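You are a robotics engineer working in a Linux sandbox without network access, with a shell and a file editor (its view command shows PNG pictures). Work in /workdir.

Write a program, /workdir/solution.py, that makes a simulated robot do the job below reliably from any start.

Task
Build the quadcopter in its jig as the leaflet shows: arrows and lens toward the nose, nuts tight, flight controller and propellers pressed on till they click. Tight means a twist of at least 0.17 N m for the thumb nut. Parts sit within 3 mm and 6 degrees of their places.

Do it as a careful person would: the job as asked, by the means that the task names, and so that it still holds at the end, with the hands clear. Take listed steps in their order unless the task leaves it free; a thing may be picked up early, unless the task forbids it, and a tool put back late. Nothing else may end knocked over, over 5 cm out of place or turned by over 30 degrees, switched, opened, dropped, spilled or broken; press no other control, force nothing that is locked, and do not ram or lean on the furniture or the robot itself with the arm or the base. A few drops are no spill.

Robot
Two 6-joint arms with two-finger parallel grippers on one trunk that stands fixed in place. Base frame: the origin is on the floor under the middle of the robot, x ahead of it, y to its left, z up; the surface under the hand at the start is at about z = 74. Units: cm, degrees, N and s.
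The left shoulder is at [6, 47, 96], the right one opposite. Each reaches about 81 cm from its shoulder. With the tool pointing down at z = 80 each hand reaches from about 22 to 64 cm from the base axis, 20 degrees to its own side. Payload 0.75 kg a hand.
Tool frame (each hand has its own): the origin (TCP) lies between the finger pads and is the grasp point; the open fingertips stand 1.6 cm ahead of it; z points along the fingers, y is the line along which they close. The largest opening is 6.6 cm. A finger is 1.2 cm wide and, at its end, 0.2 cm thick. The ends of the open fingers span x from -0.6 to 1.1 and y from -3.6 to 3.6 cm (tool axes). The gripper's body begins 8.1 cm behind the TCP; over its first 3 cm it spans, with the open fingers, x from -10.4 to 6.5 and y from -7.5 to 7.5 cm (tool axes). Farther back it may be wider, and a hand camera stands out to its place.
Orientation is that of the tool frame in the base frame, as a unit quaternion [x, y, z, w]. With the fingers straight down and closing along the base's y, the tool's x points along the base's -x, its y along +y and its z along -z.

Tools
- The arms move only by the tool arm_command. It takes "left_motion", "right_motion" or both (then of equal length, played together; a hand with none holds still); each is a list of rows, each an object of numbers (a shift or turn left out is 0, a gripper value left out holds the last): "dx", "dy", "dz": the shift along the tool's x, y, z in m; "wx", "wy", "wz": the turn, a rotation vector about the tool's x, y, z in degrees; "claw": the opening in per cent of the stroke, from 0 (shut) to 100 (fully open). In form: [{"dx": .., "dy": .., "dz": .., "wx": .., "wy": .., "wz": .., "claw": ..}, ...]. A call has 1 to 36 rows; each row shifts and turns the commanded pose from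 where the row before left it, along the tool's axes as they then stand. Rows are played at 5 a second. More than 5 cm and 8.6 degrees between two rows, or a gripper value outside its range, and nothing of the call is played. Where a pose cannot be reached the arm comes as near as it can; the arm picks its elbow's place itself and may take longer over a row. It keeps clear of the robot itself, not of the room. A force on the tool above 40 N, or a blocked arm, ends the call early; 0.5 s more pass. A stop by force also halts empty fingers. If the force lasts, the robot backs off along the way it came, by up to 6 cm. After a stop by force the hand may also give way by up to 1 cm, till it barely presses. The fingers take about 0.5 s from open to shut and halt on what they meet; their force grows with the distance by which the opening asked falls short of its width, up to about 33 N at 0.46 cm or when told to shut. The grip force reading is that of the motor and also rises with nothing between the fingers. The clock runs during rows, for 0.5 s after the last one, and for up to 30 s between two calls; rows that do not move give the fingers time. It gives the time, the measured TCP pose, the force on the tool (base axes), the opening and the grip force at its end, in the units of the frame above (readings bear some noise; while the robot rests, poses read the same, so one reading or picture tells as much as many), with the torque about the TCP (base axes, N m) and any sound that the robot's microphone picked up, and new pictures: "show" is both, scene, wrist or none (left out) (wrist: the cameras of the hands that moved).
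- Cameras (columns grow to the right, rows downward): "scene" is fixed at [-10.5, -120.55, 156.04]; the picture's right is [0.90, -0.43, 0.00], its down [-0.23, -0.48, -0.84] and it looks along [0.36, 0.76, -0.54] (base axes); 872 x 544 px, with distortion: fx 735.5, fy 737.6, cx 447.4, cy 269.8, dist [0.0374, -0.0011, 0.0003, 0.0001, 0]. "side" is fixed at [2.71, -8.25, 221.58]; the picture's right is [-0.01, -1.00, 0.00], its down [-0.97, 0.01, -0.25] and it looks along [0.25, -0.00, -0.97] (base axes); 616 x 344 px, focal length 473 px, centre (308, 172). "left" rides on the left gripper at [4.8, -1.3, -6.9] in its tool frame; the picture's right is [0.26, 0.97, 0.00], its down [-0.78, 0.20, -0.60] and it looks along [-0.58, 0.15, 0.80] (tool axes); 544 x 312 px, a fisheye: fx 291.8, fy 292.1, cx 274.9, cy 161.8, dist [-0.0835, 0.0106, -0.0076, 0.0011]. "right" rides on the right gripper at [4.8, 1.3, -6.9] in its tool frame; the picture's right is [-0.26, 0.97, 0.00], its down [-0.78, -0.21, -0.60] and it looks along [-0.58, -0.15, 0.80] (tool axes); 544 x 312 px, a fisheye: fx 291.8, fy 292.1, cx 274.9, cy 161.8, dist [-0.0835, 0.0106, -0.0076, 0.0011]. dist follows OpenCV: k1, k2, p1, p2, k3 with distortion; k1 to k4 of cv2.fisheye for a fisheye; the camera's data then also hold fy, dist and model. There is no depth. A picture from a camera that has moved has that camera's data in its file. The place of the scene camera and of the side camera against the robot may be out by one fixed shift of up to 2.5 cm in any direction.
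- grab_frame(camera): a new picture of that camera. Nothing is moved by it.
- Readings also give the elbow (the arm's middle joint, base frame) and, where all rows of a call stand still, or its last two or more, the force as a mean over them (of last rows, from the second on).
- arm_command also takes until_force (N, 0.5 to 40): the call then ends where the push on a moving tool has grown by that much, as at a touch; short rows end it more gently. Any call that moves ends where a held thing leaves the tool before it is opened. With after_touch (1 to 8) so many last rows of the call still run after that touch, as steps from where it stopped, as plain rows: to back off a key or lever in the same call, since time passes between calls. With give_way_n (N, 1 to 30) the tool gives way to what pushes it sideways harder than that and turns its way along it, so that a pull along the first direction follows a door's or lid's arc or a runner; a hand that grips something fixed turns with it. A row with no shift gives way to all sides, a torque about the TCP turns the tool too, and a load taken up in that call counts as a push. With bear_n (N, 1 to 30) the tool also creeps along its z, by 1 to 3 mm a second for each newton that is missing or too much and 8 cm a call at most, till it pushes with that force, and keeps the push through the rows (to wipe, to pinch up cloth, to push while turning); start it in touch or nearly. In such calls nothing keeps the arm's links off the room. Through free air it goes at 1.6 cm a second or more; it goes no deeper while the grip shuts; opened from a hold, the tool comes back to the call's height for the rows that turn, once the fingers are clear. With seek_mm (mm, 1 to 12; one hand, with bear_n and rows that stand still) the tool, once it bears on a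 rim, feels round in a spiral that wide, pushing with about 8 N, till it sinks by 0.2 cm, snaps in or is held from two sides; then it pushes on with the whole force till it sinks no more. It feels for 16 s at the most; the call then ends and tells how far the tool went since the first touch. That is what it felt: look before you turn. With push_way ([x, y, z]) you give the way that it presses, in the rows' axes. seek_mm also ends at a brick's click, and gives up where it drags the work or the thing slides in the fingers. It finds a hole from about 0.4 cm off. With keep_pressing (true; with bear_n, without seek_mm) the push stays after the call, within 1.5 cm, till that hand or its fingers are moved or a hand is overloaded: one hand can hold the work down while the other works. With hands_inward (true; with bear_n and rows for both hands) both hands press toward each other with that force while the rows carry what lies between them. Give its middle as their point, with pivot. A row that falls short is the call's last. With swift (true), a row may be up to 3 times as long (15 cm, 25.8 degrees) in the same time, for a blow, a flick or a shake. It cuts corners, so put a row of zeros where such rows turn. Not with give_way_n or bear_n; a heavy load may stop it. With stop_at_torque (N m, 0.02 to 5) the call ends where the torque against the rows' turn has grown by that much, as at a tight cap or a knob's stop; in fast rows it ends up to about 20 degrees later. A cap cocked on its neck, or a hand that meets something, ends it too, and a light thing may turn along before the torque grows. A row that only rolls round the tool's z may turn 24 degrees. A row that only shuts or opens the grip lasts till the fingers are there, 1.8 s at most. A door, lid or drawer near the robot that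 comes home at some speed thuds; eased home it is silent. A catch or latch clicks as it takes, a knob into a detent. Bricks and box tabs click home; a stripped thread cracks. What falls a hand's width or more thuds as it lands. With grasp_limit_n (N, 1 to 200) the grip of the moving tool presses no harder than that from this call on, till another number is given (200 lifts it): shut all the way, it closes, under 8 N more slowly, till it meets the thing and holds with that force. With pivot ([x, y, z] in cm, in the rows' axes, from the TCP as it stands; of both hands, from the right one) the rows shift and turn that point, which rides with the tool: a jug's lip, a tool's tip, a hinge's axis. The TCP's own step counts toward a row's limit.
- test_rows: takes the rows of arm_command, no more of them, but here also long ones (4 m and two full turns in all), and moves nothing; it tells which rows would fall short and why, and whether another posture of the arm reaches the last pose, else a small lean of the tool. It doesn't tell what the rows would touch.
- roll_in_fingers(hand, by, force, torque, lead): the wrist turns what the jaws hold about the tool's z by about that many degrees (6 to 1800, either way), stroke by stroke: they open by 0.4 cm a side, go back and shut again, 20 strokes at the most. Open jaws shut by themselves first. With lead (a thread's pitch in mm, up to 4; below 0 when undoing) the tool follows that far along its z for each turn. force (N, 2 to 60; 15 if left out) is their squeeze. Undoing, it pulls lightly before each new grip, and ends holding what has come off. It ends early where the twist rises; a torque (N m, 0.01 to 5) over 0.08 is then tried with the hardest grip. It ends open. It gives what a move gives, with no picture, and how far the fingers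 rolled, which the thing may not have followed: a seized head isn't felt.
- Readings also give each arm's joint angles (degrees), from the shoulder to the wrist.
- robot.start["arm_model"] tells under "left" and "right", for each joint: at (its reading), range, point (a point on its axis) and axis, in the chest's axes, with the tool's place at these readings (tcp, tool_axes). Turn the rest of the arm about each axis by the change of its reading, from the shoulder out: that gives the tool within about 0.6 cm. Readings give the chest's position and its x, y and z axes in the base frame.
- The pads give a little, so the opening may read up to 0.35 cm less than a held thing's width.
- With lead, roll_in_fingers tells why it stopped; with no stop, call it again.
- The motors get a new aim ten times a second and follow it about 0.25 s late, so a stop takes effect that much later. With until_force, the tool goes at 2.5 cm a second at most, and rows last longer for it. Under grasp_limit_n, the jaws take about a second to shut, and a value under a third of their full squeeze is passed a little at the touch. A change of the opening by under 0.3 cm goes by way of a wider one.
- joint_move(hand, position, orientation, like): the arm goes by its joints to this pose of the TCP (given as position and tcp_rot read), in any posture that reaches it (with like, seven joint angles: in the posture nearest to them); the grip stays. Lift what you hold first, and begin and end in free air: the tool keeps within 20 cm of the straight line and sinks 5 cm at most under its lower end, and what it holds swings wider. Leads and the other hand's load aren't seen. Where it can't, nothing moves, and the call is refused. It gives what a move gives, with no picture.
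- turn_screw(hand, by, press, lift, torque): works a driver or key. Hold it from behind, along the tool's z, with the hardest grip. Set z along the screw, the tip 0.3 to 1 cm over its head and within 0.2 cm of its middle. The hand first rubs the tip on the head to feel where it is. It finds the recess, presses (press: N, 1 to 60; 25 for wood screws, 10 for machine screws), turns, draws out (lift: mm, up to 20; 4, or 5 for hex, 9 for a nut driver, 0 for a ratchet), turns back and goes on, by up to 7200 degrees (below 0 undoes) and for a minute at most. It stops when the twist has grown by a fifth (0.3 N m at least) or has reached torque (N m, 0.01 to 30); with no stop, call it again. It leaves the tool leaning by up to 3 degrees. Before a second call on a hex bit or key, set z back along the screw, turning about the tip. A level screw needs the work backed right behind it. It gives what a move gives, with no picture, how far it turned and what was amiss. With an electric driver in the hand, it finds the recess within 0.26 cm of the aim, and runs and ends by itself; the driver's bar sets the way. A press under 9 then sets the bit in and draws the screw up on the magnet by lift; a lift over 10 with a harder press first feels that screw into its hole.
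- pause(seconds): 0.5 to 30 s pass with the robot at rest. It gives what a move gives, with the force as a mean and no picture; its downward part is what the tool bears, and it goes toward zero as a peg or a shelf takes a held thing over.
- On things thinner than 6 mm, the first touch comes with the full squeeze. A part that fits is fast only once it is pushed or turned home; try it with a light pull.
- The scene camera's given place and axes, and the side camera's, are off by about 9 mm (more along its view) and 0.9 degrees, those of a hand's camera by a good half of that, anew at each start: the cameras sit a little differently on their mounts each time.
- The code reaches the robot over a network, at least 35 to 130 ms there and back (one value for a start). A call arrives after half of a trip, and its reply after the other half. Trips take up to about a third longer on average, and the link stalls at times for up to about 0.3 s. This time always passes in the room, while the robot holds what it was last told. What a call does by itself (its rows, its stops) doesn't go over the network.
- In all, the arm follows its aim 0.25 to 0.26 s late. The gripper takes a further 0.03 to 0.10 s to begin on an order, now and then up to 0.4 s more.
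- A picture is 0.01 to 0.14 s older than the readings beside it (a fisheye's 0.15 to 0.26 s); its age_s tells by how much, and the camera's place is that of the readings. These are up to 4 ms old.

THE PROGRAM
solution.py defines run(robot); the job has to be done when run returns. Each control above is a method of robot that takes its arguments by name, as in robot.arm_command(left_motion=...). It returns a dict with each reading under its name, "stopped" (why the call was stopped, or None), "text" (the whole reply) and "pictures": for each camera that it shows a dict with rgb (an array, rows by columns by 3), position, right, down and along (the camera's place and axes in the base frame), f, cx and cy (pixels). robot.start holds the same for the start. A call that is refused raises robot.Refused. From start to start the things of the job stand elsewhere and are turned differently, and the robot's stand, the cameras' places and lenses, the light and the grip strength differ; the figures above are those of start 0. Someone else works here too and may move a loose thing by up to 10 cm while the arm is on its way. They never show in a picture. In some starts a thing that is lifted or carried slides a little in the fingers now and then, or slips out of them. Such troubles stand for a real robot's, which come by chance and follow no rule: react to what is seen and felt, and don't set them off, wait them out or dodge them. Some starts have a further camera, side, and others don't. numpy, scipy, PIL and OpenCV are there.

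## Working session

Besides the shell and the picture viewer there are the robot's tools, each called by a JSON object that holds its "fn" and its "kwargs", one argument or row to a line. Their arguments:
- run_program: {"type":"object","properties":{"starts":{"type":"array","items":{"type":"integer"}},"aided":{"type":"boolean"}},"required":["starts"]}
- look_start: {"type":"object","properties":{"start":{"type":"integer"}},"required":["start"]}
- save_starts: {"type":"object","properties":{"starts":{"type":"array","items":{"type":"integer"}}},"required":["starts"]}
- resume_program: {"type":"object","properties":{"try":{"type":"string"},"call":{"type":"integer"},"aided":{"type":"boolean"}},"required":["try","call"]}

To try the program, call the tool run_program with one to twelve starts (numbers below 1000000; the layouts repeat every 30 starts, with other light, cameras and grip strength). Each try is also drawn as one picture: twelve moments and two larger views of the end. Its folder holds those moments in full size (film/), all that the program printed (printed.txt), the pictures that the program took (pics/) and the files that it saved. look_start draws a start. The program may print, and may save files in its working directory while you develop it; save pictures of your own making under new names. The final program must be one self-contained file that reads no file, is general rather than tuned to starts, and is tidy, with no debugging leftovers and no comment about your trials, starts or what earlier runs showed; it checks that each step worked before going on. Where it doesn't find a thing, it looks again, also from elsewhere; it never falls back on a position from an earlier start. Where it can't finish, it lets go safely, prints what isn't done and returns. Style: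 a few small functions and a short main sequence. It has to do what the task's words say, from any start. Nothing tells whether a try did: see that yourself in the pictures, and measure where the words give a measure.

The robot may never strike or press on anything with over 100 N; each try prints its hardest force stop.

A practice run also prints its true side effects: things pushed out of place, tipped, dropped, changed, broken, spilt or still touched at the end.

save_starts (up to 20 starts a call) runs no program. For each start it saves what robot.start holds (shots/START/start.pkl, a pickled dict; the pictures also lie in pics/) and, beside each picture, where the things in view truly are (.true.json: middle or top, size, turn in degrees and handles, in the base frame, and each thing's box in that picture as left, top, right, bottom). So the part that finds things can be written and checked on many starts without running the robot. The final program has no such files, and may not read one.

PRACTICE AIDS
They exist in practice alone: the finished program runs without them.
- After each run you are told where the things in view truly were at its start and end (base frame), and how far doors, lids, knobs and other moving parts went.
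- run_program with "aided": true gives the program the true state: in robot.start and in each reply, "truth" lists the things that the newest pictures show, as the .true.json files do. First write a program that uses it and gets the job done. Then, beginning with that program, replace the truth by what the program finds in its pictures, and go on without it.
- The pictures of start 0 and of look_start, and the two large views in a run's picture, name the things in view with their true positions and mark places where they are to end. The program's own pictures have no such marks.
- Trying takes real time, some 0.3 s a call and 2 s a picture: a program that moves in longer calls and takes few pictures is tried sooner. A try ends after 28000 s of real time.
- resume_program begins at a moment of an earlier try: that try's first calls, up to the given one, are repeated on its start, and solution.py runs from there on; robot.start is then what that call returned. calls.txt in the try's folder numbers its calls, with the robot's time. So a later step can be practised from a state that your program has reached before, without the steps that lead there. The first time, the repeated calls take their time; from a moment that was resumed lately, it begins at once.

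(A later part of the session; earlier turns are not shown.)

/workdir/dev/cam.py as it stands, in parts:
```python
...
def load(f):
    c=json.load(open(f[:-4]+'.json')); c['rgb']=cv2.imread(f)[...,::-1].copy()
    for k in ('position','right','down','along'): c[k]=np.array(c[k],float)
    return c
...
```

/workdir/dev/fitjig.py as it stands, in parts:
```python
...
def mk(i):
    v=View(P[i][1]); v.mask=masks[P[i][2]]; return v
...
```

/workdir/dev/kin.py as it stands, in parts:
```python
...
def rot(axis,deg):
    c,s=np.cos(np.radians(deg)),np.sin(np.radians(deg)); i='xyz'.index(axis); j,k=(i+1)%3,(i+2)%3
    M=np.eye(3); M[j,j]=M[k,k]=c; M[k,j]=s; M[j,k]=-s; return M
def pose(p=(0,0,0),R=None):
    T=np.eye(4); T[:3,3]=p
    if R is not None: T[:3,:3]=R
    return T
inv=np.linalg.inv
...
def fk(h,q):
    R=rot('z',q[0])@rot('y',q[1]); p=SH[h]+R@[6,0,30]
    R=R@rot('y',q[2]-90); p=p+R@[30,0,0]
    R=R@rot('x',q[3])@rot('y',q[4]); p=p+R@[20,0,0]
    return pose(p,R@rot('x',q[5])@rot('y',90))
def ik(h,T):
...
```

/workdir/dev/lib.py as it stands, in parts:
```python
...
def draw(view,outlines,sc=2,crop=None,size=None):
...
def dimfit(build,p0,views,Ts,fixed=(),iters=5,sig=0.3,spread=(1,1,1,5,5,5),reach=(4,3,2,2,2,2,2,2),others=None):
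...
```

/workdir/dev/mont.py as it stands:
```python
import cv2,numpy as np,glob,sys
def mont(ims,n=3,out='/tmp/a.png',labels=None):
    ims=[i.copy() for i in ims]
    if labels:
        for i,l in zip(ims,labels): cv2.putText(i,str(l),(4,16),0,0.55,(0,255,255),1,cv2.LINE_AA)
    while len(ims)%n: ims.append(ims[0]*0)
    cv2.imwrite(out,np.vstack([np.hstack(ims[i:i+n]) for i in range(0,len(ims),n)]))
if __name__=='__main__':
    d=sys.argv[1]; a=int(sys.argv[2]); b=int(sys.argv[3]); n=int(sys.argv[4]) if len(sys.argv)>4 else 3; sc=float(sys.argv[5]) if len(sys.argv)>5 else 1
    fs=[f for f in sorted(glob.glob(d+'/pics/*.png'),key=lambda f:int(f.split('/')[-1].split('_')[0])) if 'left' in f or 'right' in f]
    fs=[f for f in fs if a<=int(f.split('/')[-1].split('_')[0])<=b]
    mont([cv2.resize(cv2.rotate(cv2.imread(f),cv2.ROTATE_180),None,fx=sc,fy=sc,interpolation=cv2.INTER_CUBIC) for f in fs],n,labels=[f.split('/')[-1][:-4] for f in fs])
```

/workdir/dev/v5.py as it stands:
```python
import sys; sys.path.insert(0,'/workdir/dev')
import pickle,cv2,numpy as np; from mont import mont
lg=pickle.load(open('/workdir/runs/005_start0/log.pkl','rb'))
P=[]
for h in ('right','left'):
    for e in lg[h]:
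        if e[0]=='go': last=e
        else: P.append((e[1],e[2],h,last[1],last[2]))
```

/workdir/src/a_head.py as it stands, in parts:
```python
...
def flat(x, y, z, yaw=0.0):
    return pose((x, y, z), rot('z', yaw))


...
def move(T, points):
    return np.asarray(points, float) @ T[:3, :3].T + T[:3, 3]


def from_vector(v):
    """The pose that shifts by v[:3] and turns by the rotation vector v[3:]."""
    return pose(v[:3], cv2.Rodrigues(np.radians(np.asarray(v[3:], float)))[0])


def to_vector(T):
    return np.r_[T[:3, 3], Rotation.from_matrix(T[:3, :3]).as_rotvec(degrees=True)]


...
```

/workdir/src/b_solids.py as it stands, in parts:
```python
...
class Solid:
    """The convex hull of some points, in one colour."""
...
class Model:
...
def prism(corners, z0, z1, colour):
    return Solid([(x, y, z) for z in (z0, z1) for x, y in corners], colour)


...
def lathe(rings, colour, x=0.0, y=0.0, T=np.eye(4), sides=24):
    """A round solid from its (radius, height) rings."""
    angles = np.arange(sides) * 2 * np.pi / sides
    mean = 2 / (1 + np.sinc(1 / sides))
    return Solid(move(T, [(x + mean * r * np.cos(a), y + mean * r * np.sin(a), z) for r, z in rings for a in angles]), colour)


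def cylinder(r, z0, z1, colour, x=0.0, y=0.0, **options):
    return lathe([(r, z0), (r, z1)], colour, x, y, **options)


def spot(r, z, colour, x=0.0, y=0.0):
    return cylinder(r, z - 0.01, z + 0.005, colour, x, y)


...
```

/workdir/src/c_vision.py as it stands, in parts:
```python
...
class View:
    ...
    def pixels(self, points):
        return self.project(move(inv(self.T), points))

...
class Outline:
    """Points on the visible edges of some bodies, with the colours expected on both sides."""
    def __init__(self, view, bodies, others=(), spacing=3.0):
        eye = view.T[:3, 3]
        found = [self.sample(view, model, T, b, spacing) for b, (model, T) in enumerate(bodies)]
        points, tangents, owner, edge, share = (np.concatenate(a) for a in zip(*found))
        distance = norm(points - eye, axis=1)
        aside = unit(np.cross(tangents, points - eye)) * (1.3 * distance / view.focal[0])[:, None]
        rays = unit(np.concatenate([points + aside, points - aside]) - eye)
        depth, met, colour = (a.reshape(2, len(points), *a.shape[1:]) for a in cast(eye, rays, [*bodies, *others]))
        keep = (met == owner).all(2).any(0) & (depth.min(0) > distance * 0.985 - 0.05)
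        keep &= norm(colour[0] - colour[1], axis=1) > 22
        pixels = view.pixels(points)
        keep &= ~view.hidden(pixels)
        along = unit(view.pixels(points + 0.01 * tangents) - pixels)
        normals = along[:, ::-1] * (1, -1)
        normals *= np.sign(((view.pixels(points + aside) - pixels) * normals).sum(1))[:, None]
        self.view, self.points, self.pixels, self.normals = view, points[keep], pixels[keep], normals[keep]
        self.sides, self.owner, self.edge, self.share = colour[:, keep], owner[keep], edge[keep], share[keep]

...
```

View /tmp/a.png

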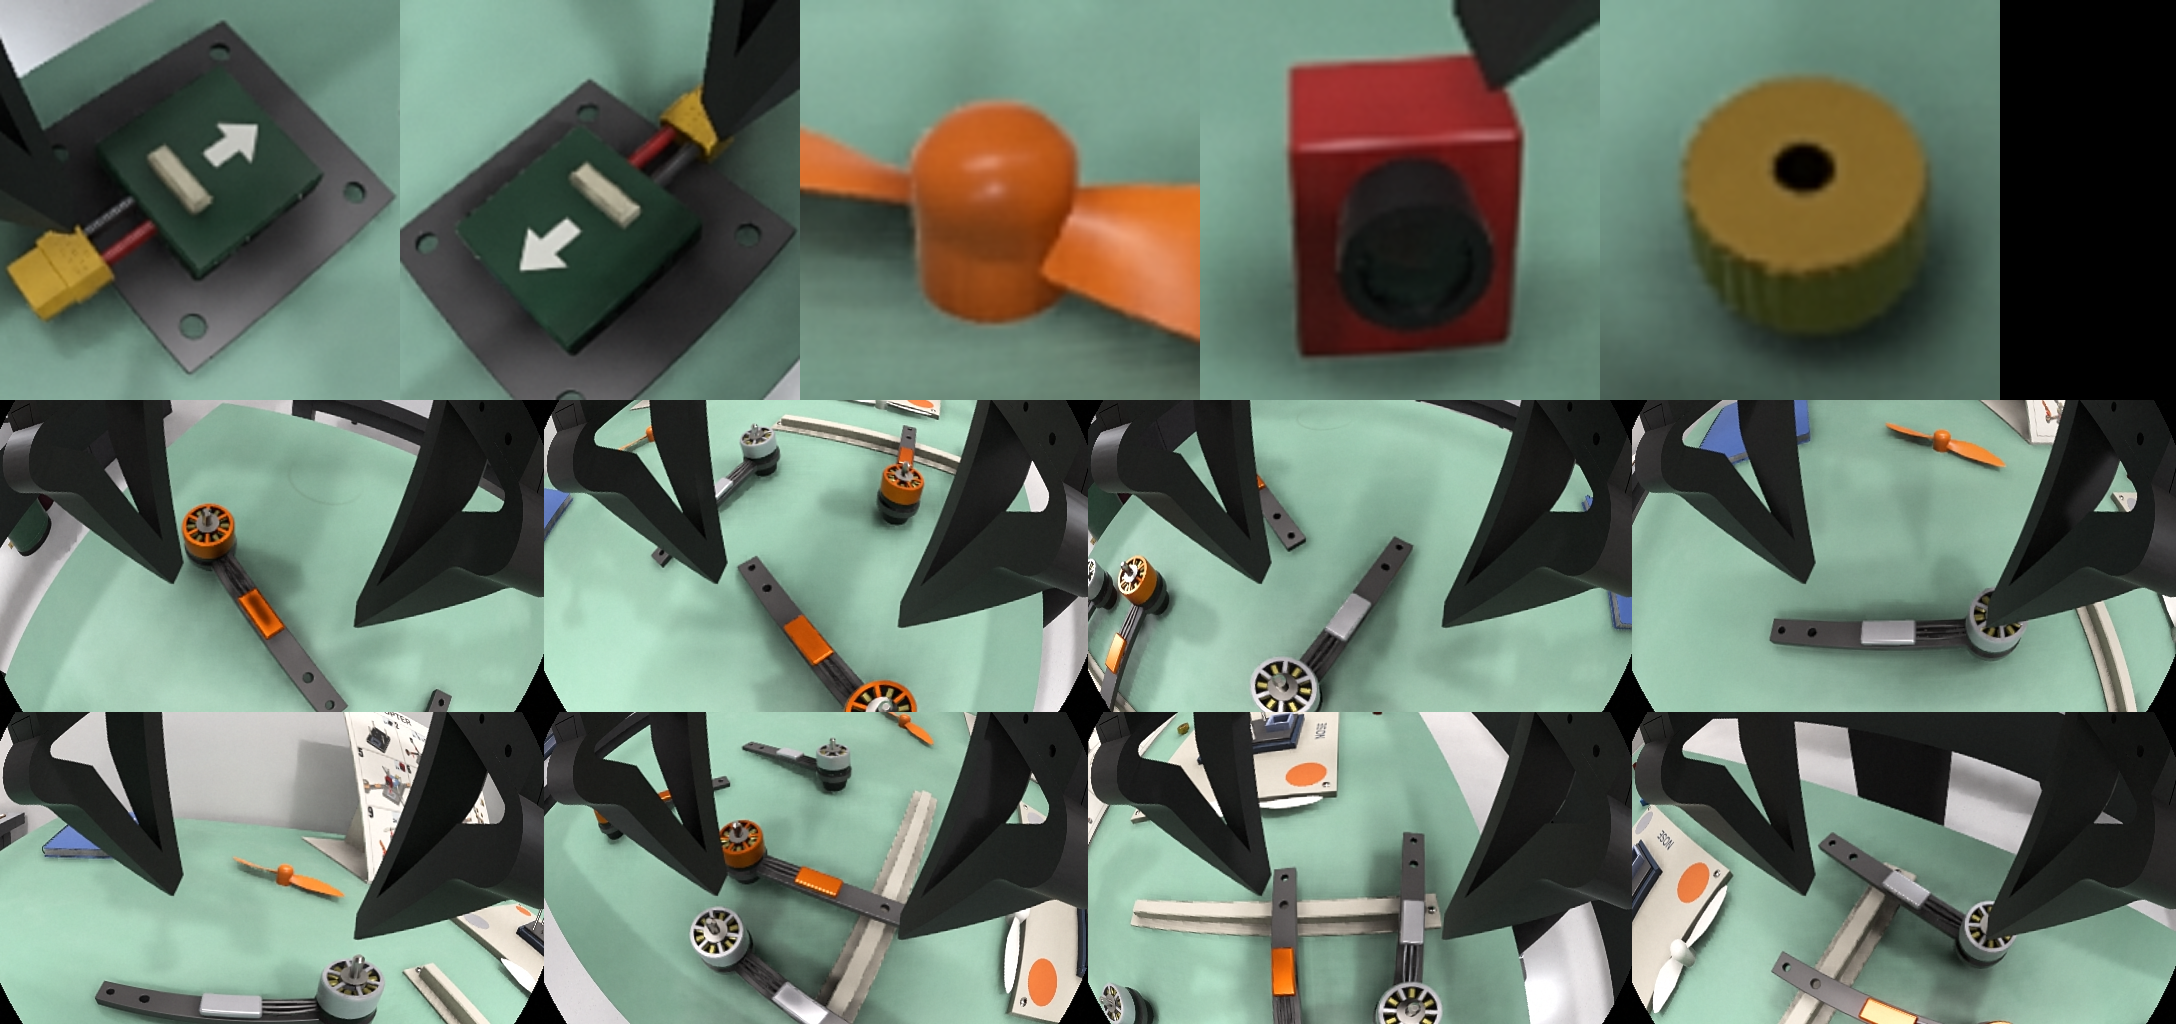

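```bash
cd /workdir; cat > dev/parts_par.py <<'EOF'
from lib import *
def G(p): return type('o',(),p)
def arrow(g,z):
    return [prism([(g.a0,0),(g.a1,g.aw),(g.a1,-g.aw)],z-.01,z+.005,'white'),box(g.a1-.01,g.a2,-g.sw,g.sw,z-.01,z+.005,'white')]
def fc(p):
    g=G(p); return Model(box(-g.w,g.w,-g.w,g.w,0,g.h,'blue'),*arrow(g,g.h))
def pb(p):
    g=G(p); return Model(box(-g.w,g.w,-g.w,g.w,0,g.t,'carbon'),box(-g.b,g.b,-g.b,g.b,g.bz,g.h,'pcb'),*arrow(g,g.h),box(g.h0,g.h1,-g.hy,g.hy,g.h,g.hz,'board'),box(g.y0,g.y1,-g.yy,g.yy,g.yz0,g.yz1,'yellow'),*[spot(g.hr,g.t,'shade',a*g.post,b*g.post) for a,b in CORNERS])
def top(p):
    g=G(p); return Model(box(-g.w,g.w,-g.w,g.w,0,g.t,'carbon'),lathe([(g.r,g.t),(g.r,g.h1),(g.r2,g.h)],'white'),*[spot(g.hr,g.t,'shade',a*g.post,b*g.post) for a,b in CORNERS])
def spacer(p):
    g=G(p); return Model(cylinder(g.r,0,g.h,'red'),spot(g.hr,g.h,'black'))
def nut(p):
    g=G(p); return Model(cylinder(g.r,0,g.h,'brass'),spot(g.hr,g.h,'black'))
def cam(p):
    g=G(p); return Model(box(-g.x,g.x,-g.y,g.y,0,g.h,'red'),cylinder(g.r,g.x,g.l,'black',T=pose((0,0,g.lz),rot('y',-90))))
ST=(0.6,1.4,2.4,3.4,4.4,5.4,6.0,6.35)
def prop(p,colour='orange',hand=1):
    g=G(p); S=[lathe([(g.r0,0),(g.r,g.z1),(g.r,g.z2),(g.r*.85,g.z2+(g.h-g.z2)*.53),(g.r*.5,g.z2+(g.h-g.z2)*.87),(.1,g.h)],colour)]
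    for s in (1,-1):
        for i in range(len(ST)-1):
            S.append(Solid([(s*ST[k],hand*s*p[f'{e}y{k}'],p[f'{e}z{k}']+dz) for k in (i,i+1) for e in 'ab' for dz in (-.03,.03)],colour))
    return Model(*S)
def arm(p,colour='orange'):
    g=G(p); return Model(box(g.x0,g.mx,-g.w,g.w,0,g.t,'carbon'),box(g.e0,g.e1,-g.ew,g.ew,g.t,g.ez,colour),cylinder(g.pr,0,g.t,'carbon',g.mx),cylinder(g.fr,g.fz,0,'black',g.mx),cylinder(g.br,g.t,g.m0,'black',g.mx),cylinder(g.mr,g.m0,g.m1,colour,g.mx),cylinder(g.sr,g.m1,g.sz,'steel',g.mx,sides=12),spot(g.hr,g.t,'shade'),spot(g.hr2,g.t,'shade',g.h2))
COLOURS['shade']=(70,100,85)
PAR=dict(fc=dict(w=1.8,h=1.2,a0=-1.2,a1=0,aw=.8,a2=1.2,sw=.33),
 pb=dict(w=3.4,t=.2,b=1.8,bz=.2,h=1.1,a0=-1.5,a1=-.7,aw=.55,a2=.1,sw=.22,h0=.6,h1=1,hy=.7,hz=1.55,y0=3.6,y1=5.2,yy=.8,yz0=.2,yz1=1,hr=.3,post=2.6),
 top=dict(w=3.4,t=.2,r=1.2,h1=1.15,r2=1.05,h=1.35,hr=.3,post=2.6),spacer=dict(r=.65,h=2.6,hr=.3),nut=dict(r=1,h=1.3,hr=.25),cam=dict(x=1.1,y=1.2,h=2.8,r=.7,l=1.9,lz=1.7),
 prop=dict(r0=.72,r=.75,z1=.9,z2=1.2,h=1.9,**{f'{e}{c}{k}':v for k,(w,z) in enumerate(zip((.35,.6,.9,.9,.8,.55,.3,.05),(.25,.3,.3,.25,.18,.1,.05,.01))) for e,s in (('a',1),('b',-1)) for c,v in (('y',s*w),('z',.7+s*z))}),
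 arm=dict(x0=-2.6,mx=9.05,w=.65,t=.5,e0=2.8,e1=5.4,ew=.55,ez=.85,pr=1.5,fr=1,fz=-1.25,br=1.2,m0=1.1,mr=1.4,m1=2.5,sr=.25,sz=3.4,hr=.3,hr2=.22,h2=-1.85))
EOF
cat > dev/fitparts.py <<'EOF'
from fitjig import *
from parts_par import *
import kin
x=[46.736,-8.617,-0.659,0.988,-0.536,-0.059,-0.896,-0.515,0.284,0.117,-0.,0.489,-0.341,-2.26,-0.517,-3.027]
D=[d for d in pickle.load(open('/tmp/hid.pkl','rb')) if d[1]=='right']
M=from_vector(np.mean([to_vector(inv(d[5])@d[3]) for d in D],0))
def cal(i):
    v=mk(i)
    if P[i][2]=='right': v.T=kin.fk('right',kin.ik('right',v.T@inv(M))+x[10:])@M@from_vector(x[4:10])
    return v
def start(m,views,xy,yaws,z=74,tilt=0,sp=.8):
    out=[]
    for v in views:
        best=None
        for y in yaws:
            T=flat(*xy,z,y)@pose(R=rot('y',tilt))
            for r in (40,12): f=Fit(v,[(m,T)],T,[sp,sp,.1,.5,.5,10],reach=r); T=f.T
            if best is None or f.score>best.score: best=f
        out.append(best.T); print('  ',to_vector(best.T),round(best.score,2),best.count)
    return out
if __name__=='__main__':
  ims=[]; res={}
  for name,b,ids,xy,yaws,fixed in [('fc',fc,range(15,19),(33.2,-23.6),[28,118,208,298],()),('pb',pb,range(19,24),(28.4,-35.2),[-90],('bz',)),('spacer',spacer,[23,24,25,26,42],(31.6,-46.4),[0],()),('top',top,[27,28,29,35],(54.2,-59.5),[48],()),('prop',prop,range(31,36),(54.6,-46.6),[52],()),('cam',cam,[35,36,37,38],(64.3,-47.7),[-38,52,142,232],()),('nut',nut,range(41,45),(37,-52.5),[0],())]:
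    print(name); views=[cal(i) for i in ids]; p=PAR[name]; Ts=start(b(p),views,xy,yaws)
    p,Ts=dimfit(b,p,views,Ts,fixed=fixed,iters=8,reach=(8,6,5,4,3,2,2,2),spread=(.1,.1,.05,.3,.3,2),sig=.2); res[name]=p
    for k in (0,len(views)-1):
        v=views[k]; ims.append(cv2.resize(draw(v,[Outline(v,[(b(p),Ts[k])])],3,(*v.pixels(Ts[k][:3,3]+[0,0,.8]),{'pb':110,'prop':130,'top':90}.get(name,60))),(400,400),interpolation=cv2.INTER_AREA))
  mont(ims,5); pickle.dump(res,open('/tmp/parts.pkl','wb'))
EOF
python3 dev/fitparts.py
```

```text
fc
   [ 33.788 -24.155  73.895  -0.136   0.017 117.026] 0.64 167
   [ 33.692 -24.169  73.788  -0.097   0.152 117.057] 0.73 221
   [ 33.687 -24.091  73.778   0.395   0.039 117.201] 0.75 195
   [ 33.768 -24.104  73.874   0.072  -0.143 116.609] 0.67 182
rms 0.2 w=1.782±0.011, h=1.197±0.052, a0=-1.160±0.025, a1=0.002±0.012, aw=0.961±0.021, a2=1.091±0.015, sw=0.351±0.008
pb
   [ 28.79  -35.658  73.924   0.277  -0.108 -90.73 ] 0.6 515
   [ 28.728 -35.64   73.918  -0.254   0.236 -90.635] 0.52 521
   [ 28.751 -35.574  73.9    -0.152   0.507 -90.787] 0.51 521
   [ 28.809 -35.581  73.914   0.078  -0.235 -90.77 ] 0.5 488
   [ 28.808 -35.611  73.92   -0.028  -0.044 -90.809] 0.61 358
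rms 0.244 w=3.409±0.011, t=0.160±0.029, b=1.858±0.009, h=1.124±0.028, a0=-1.464±0.026, a1=-0.694±0.014, aw=0.638±0.025, a2=0.018±0.016, sw=0.229±0.008, h0=0.717±0.012, h1=1.074±0.012, hy=0.794±0.022, hz=1.547±0.032, y0=3.291±0.020, y1=5.219±0.034, yy=0.766±0.022, yz0=0.229±0.148, yz1=0.989±0.041, hr=0.227±0.009, post=2.573±0.011
spacer
   [ 31.933 -46.972  73.956   0.005   0.008  -0.095] 0.66 61
   [ 31.817 -46.902  73.949  -0.002   0.021   0.126] 0.6 67
   [ 31.884 -46.799  73.969  -0.032  -0.029   0.619] 0.67 65
   [ 31.997 -46.849  73.985  -0.007   0.024   0.244] 0.5 59
   [ 31.871 -46.998  73.936  -0.05    0.027   0.389] 0.66 64
rms 0.132 r=0.638±0.008, h=2.570±0.043, hr=0.263±0.011
top
   [ 54.331 -60.145  73.687   0.104   0.228  47.204] 0.76 262
   [ 54.293 -60.121  73.715   0.33    0.293  47.209] 0.79 293
   [ 54.317 -60.107  73.696   0.251   0.159  47.127] 0.79 251
   [ 54.242 -59.923  73.888   0.388   0.15   46.999] 0.75 142
rms 0.187 w=3.385±0.010, t=0.230±0.014, r=1.244±0.014, h1=1.148±0.045, r2=1.072±0.096, h=1.319±0.062, hr=0.220±0.024, post=2.602±0.022
prop
   [ 54.876 -47.39   74.006   0.015  -0.019  50.197] 0.2 247
   [ 54.671 -47.339  74.018   0.009  -0.056  50.403] 0.2 177
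   [ 54.514 -47.099  74.002  -0.007  -0.003  47.916] 0.13 236
   [ 54.93  -47.167  74.009  -0.005   0.02   51.03 ] 0.23 175
   [ 54.606 -47.236  74.033   0.023  -0.008  52.955] 0.21 299
rms 0.262 r0=0.776±0.034, r=0.781±0.044, z1=0.900±0.200, z2=1.207±0.162, h=1.891±0.055, ay0=0.355±0.054, az0=1.008±0.068, by0=-0.391±0.045, bz0=0.542±0.086, ay1=0.650±0.041, az1=1.021±0.058, by1=-0.507±0.031, bz1=0.433±0.069, ay2=0.952±0.036, az2=1.012±0.050, by2=-0.665±0.036, bz2=0.446±0.061, ay3=0.966±0.040, az3=0.967±0.048, by3=-0.664±0.045, bz3=0.489±0.061, ay4=0.808±0.047, az4=0.876±0.049, by4=-0.605±0.052, bz4=0.560±0.059, ay5=0.514±0.056, az5=0.794±0.052, by5=-0.529±0.058, bz5=0.623±0.061, ay6=0.191±0.067, az6=0.721±0.068, by6=-0.362±0.065, bz6=0.691±0.063, ay7=-0.080±0.095, az7=0.724±0.108, by7=-0.082±0.112, bz7=0.702±0.193
cam
   [  63.85   -48.531   73.979   -0.011   -0.007 -128.474] 0.37 86
   [ 64.853 -48.938  73.975   0.037  -0.003 -41.294] 0.29 101
   [ 64.361 -48.692  74.007   0.037  -0.027  50.92 ] 0.3 148
   [  64.539  -48.36    73.997    0.029    0.026 -129.103] 0.31 100
rms 0.18 x=1.094±0.014, y=1.145±0.030, h=2.827±0.055, r=0.725±0.045, l=1.830±0.077, lz=1.708±0.159
nut
   [ 36.856 -52.918  73.997   0.002  -0.001   0.063] 0.02 69
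   [ 36.557 -50.855  74.015  -0.01   -0.019  -0.492] 0.4 75
   [ 36.5   -50.947  73.996  -0.024  -0.019   0.219] 0.28 80
   [ 36.976 -52.123  73.999  -0.003  -0.      0.136] 0.06 68
rms 0.31 r=1.067±0.015, h=1.274±0.091, hr=0.267±0.016
```

View /tmp/a.png

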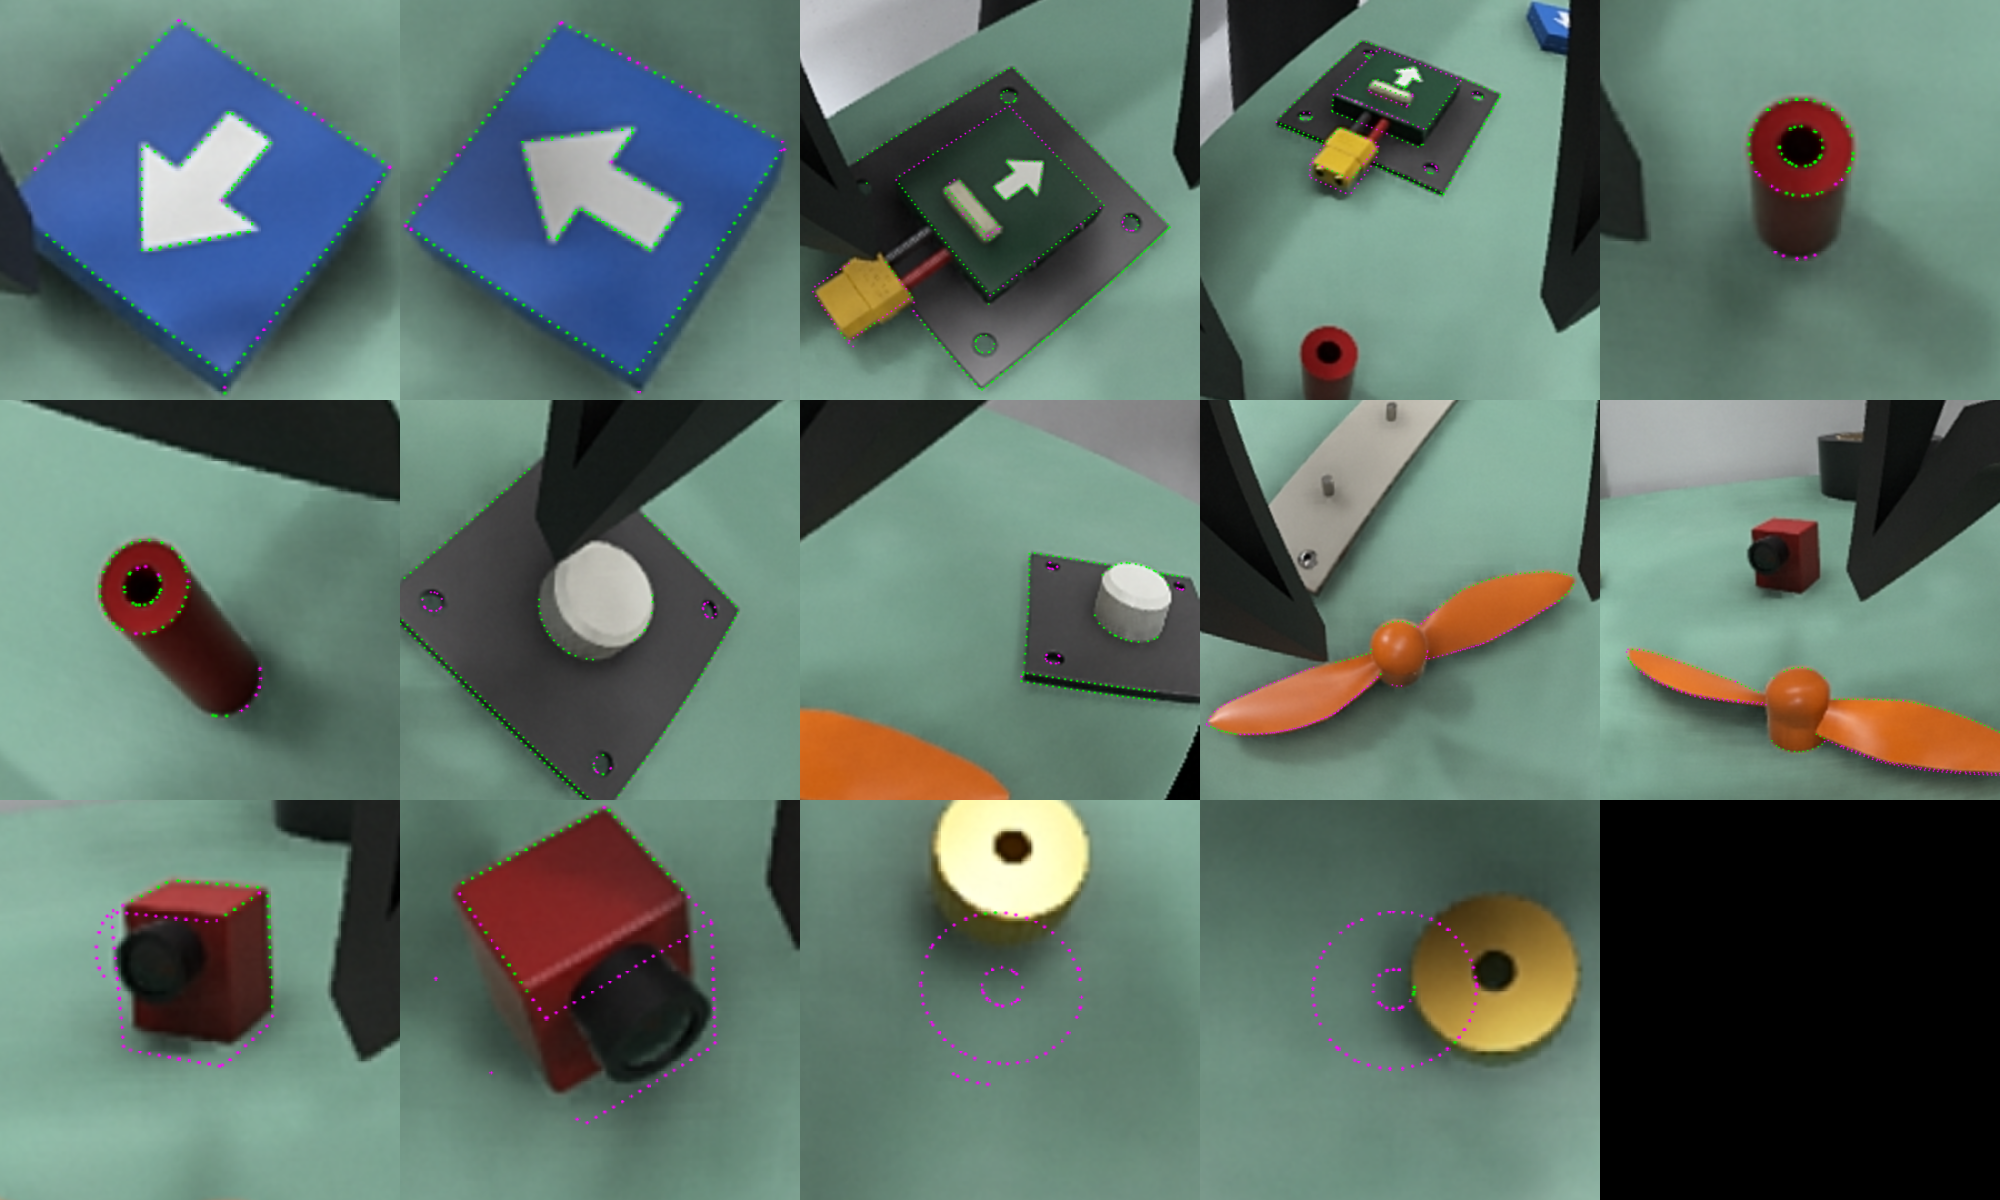

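```bash
cd /workdir; python3 - <<'EOF'
s=open('src/c_vision.py').read()
s=s.replace("""        keep = (met == owner).all(2).any(0) & (depth.min(0) > distance * 0.985 - 0.05)
""","""        own = (met == owner).all(2)
        keep = own.any(0) & (own | (depth > distance * 0.985 - 0.05)).all(0)
""")
open('src/c_vision.py','w').write(s)
s=open('dev/fitparts.py').read()
s=s.replace("[35,36,37,38],(64.3,-47.7),[-38,52,142,232]","[35,36,37,38],(64.2,-48.2),[140,150,130]").replace("(37,-52.5)","(36.6,-50.9)")
s=s.replace("('nut',nut","('arm',arm,[63,64,65,66,67],(40.7,33.2),[149],()),('arms',lambda p:arm(p,'silver'),[68,69,70,71,72,73],(49.2,31),[-101],()),('nut',nut")
s=s.replace("p=PAR[name]; Ts=start(b(p),views,xy,yaws)","p=PAR[name] if name!='arms' else res['arm']; Ts=start(b(p),views,xy,yaws,*((74.3,-6.5,1.5) if name[:3]=='arm' else ()))")
s=s.replace("spread=(.1,.1,.05,.3,.3,2)","spread=(.1,.1,.05,.3,.3,2) if name[:3]!='arm' else (.5,.5,.5,2,2,2)").replace("[sp,sp,.1,.5,.5,10]","[sp,sp,.1,.5,.5,10] if sp<1 else [sp,sp,.4,2,2,5]").replace("(149","(149").replace("[149],()","[149],('mx',)").replace("[-101],()","[-101],('mx',)")
s=s.replace("'top':90}","'top':90,'arm':150,'arms':150}").replace("for name,b,ids,xy,yaws,fixed in [","for name,b,ids,xy,yaws,fixed in [q for q in [").replace("[0],())]:","[0],())] if q[0] not in ('fc','pb')]:")
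s=s.replace("Ts[k][:3,3]+[0,0,.8]","move(Ts[k],[4 if name[:3]=='arm' else 0,0,.8])")
open('dev/fitparts.py','w').write(s)
EOF
sed -i 's/cam=dict(x=1.1,y=1.2,h=2.8,r=.7,l=1.9,lz=1.7)/cam=dict(x=1.0,y=1.2,h=2.8,r=.7,l=2,lz=1.9)/' dev/parts_par.py; python3 dev/fitparts.py | grep -v '^   \[ [35][146]\.'
```

```text
spacer
rms 0.169 r=0.635±0.007, h=2.577±0.044, hr=0.263±0.011
top
rms 0.191 w=3.384±0.010, t=0.229±0.014, r=1.243±0.011, h1=1.149±0.029, r2=1.061±0.093, h=1.326±0.061, hr=0.214±0.026, post=2.600±0.023
prop
rms 0.255 r0=0.788±0.029, r=0.755±0.026, z1=0.900±0.200, z2=1.340±0.089, h=1.830±0.071, ay0=0.393±0.046, az0=0.962±0.061, by0=-0.393±0.041, bz0=0.503±0.093, ay1=0.654±0.042, az1=1.000±0.053, by1=-0.506±0.031, bz1=0.408±0.069, ay2=0.957±0.036, az2=0.993±0.049, by2=-0.662±0.036, bz2=0.422±0.059, ay3=0.975±0.041, az3=0.954±0.049, by3=-0.662±0.045, bz3=0.467±0.060, ay4=0.814±0.048, az4=0.868±0.049, by4=-0.600±0.052, bz4=0.541±0.060, ay5=0.525±0.056, az5=0.788±0.050, by5=-0.526±0.059, bz5=0.606±0.062, ay6=0.181±0.066, az6=0.746±0.067, by6=-0.362±0.066, bz6=0.667±0.061, ay7=-0.035±0.154, az7=0.723±0.197, by7=-0.096±0.096, bz7=0.702±0.102
cam
   [ 64.122 -48.739  73.981   0.046   0.003 155.552] 0.48 75
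   [ 64.866 -48.978  73.991   0.005  -0.039 140.592] 0.17 143
   [ 64.581 -48.999  74.003  -0.006  -0.006 140.458] 0.23 150
   [ 64.868 -48.485  74.003  -0.011  -0.009 140.322] 0.21 138
rms 0.348 x=0.919±0.014, y=1.105±0.013, h=2.776±0.054, r=0.712±0.121, l=2.006±0.157, lz=1.908±0.181
arm
   [ 41.129  32.925  73.976   5.47    0.819 148.836] 0.52 412
   [ 41.211  32.882  74.156   8.363  -0.735 148.433] 0.53 420
   [ 40.609  33.339  74.524   7.949  -4.605 148.652] 0.56 302
   [ 41.502  33.015  74.398   8.024  -0.274 150.008] 0.53 328
   [ 41.536  32.884  74.178   8.64   -0.853 150.098] 0.49 369
rms 0.262 x0=-2.605±0.118, w=0.670±0.007, t=0.483±0.035, e0=2.860±0.055, e1=5.335±0.041, ew=0.534±0.010, ez=0.876±0.045, pr=1.499±0.021, fr=0.961±0.132, fz=-1.231±0.186, br=1.506±0.020, m0=0.983±0.066, mr=1.355±0.018, m1=2.252±0.058, sr=0.189±0.071, sz=3.414±0.122, hr=0.212±0.057, hr2=0.144±0.043, h2=-1.740±0.091
arms
   [  48.935   31.87    73.776   -6.459   -3.699 -101.043] 0.59 347
   [  48.981   31.725   73.97    -7.243   -8.387 -100.341] 0.74 328
   [  49.09    31.934   73.996   -6.361   -4.235 -100.045] 0.72 428
   [  49.174   31.81    74.108   -6.161   -2.641 -100.226] 0.67 386
   [  49.118   31.619   73.979   -5.755   -3.636 -100.631] 0.6 385
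   [  49.57    31.988   73.632   -6.632   -6.531 -100.855] 0.6 366
rms 0.291 x0=-2.496±0.077, w=0.689±0.006, t=0.430±0.028, e0=2.796±0.039, e1=5.290±0.027, ew=0.556±0.007, ez=0.796±0.033, pr=1.495±0.020, fr=0.961±0.200, fz=-1.231±0.200, br=1.501±0.015, m0=0.973±0.046, mr=1.353±0.013, m1=2.250±0.044, sr=0.215±0.012, sz=3.437±0.059, hr=0.153±0.043, hr2=0.143±0.185, h2=-1.738±0.186
nut
rms 0.252 r=1.065±0.013, h=1.315±0.081, hr=0.268±0.012
```

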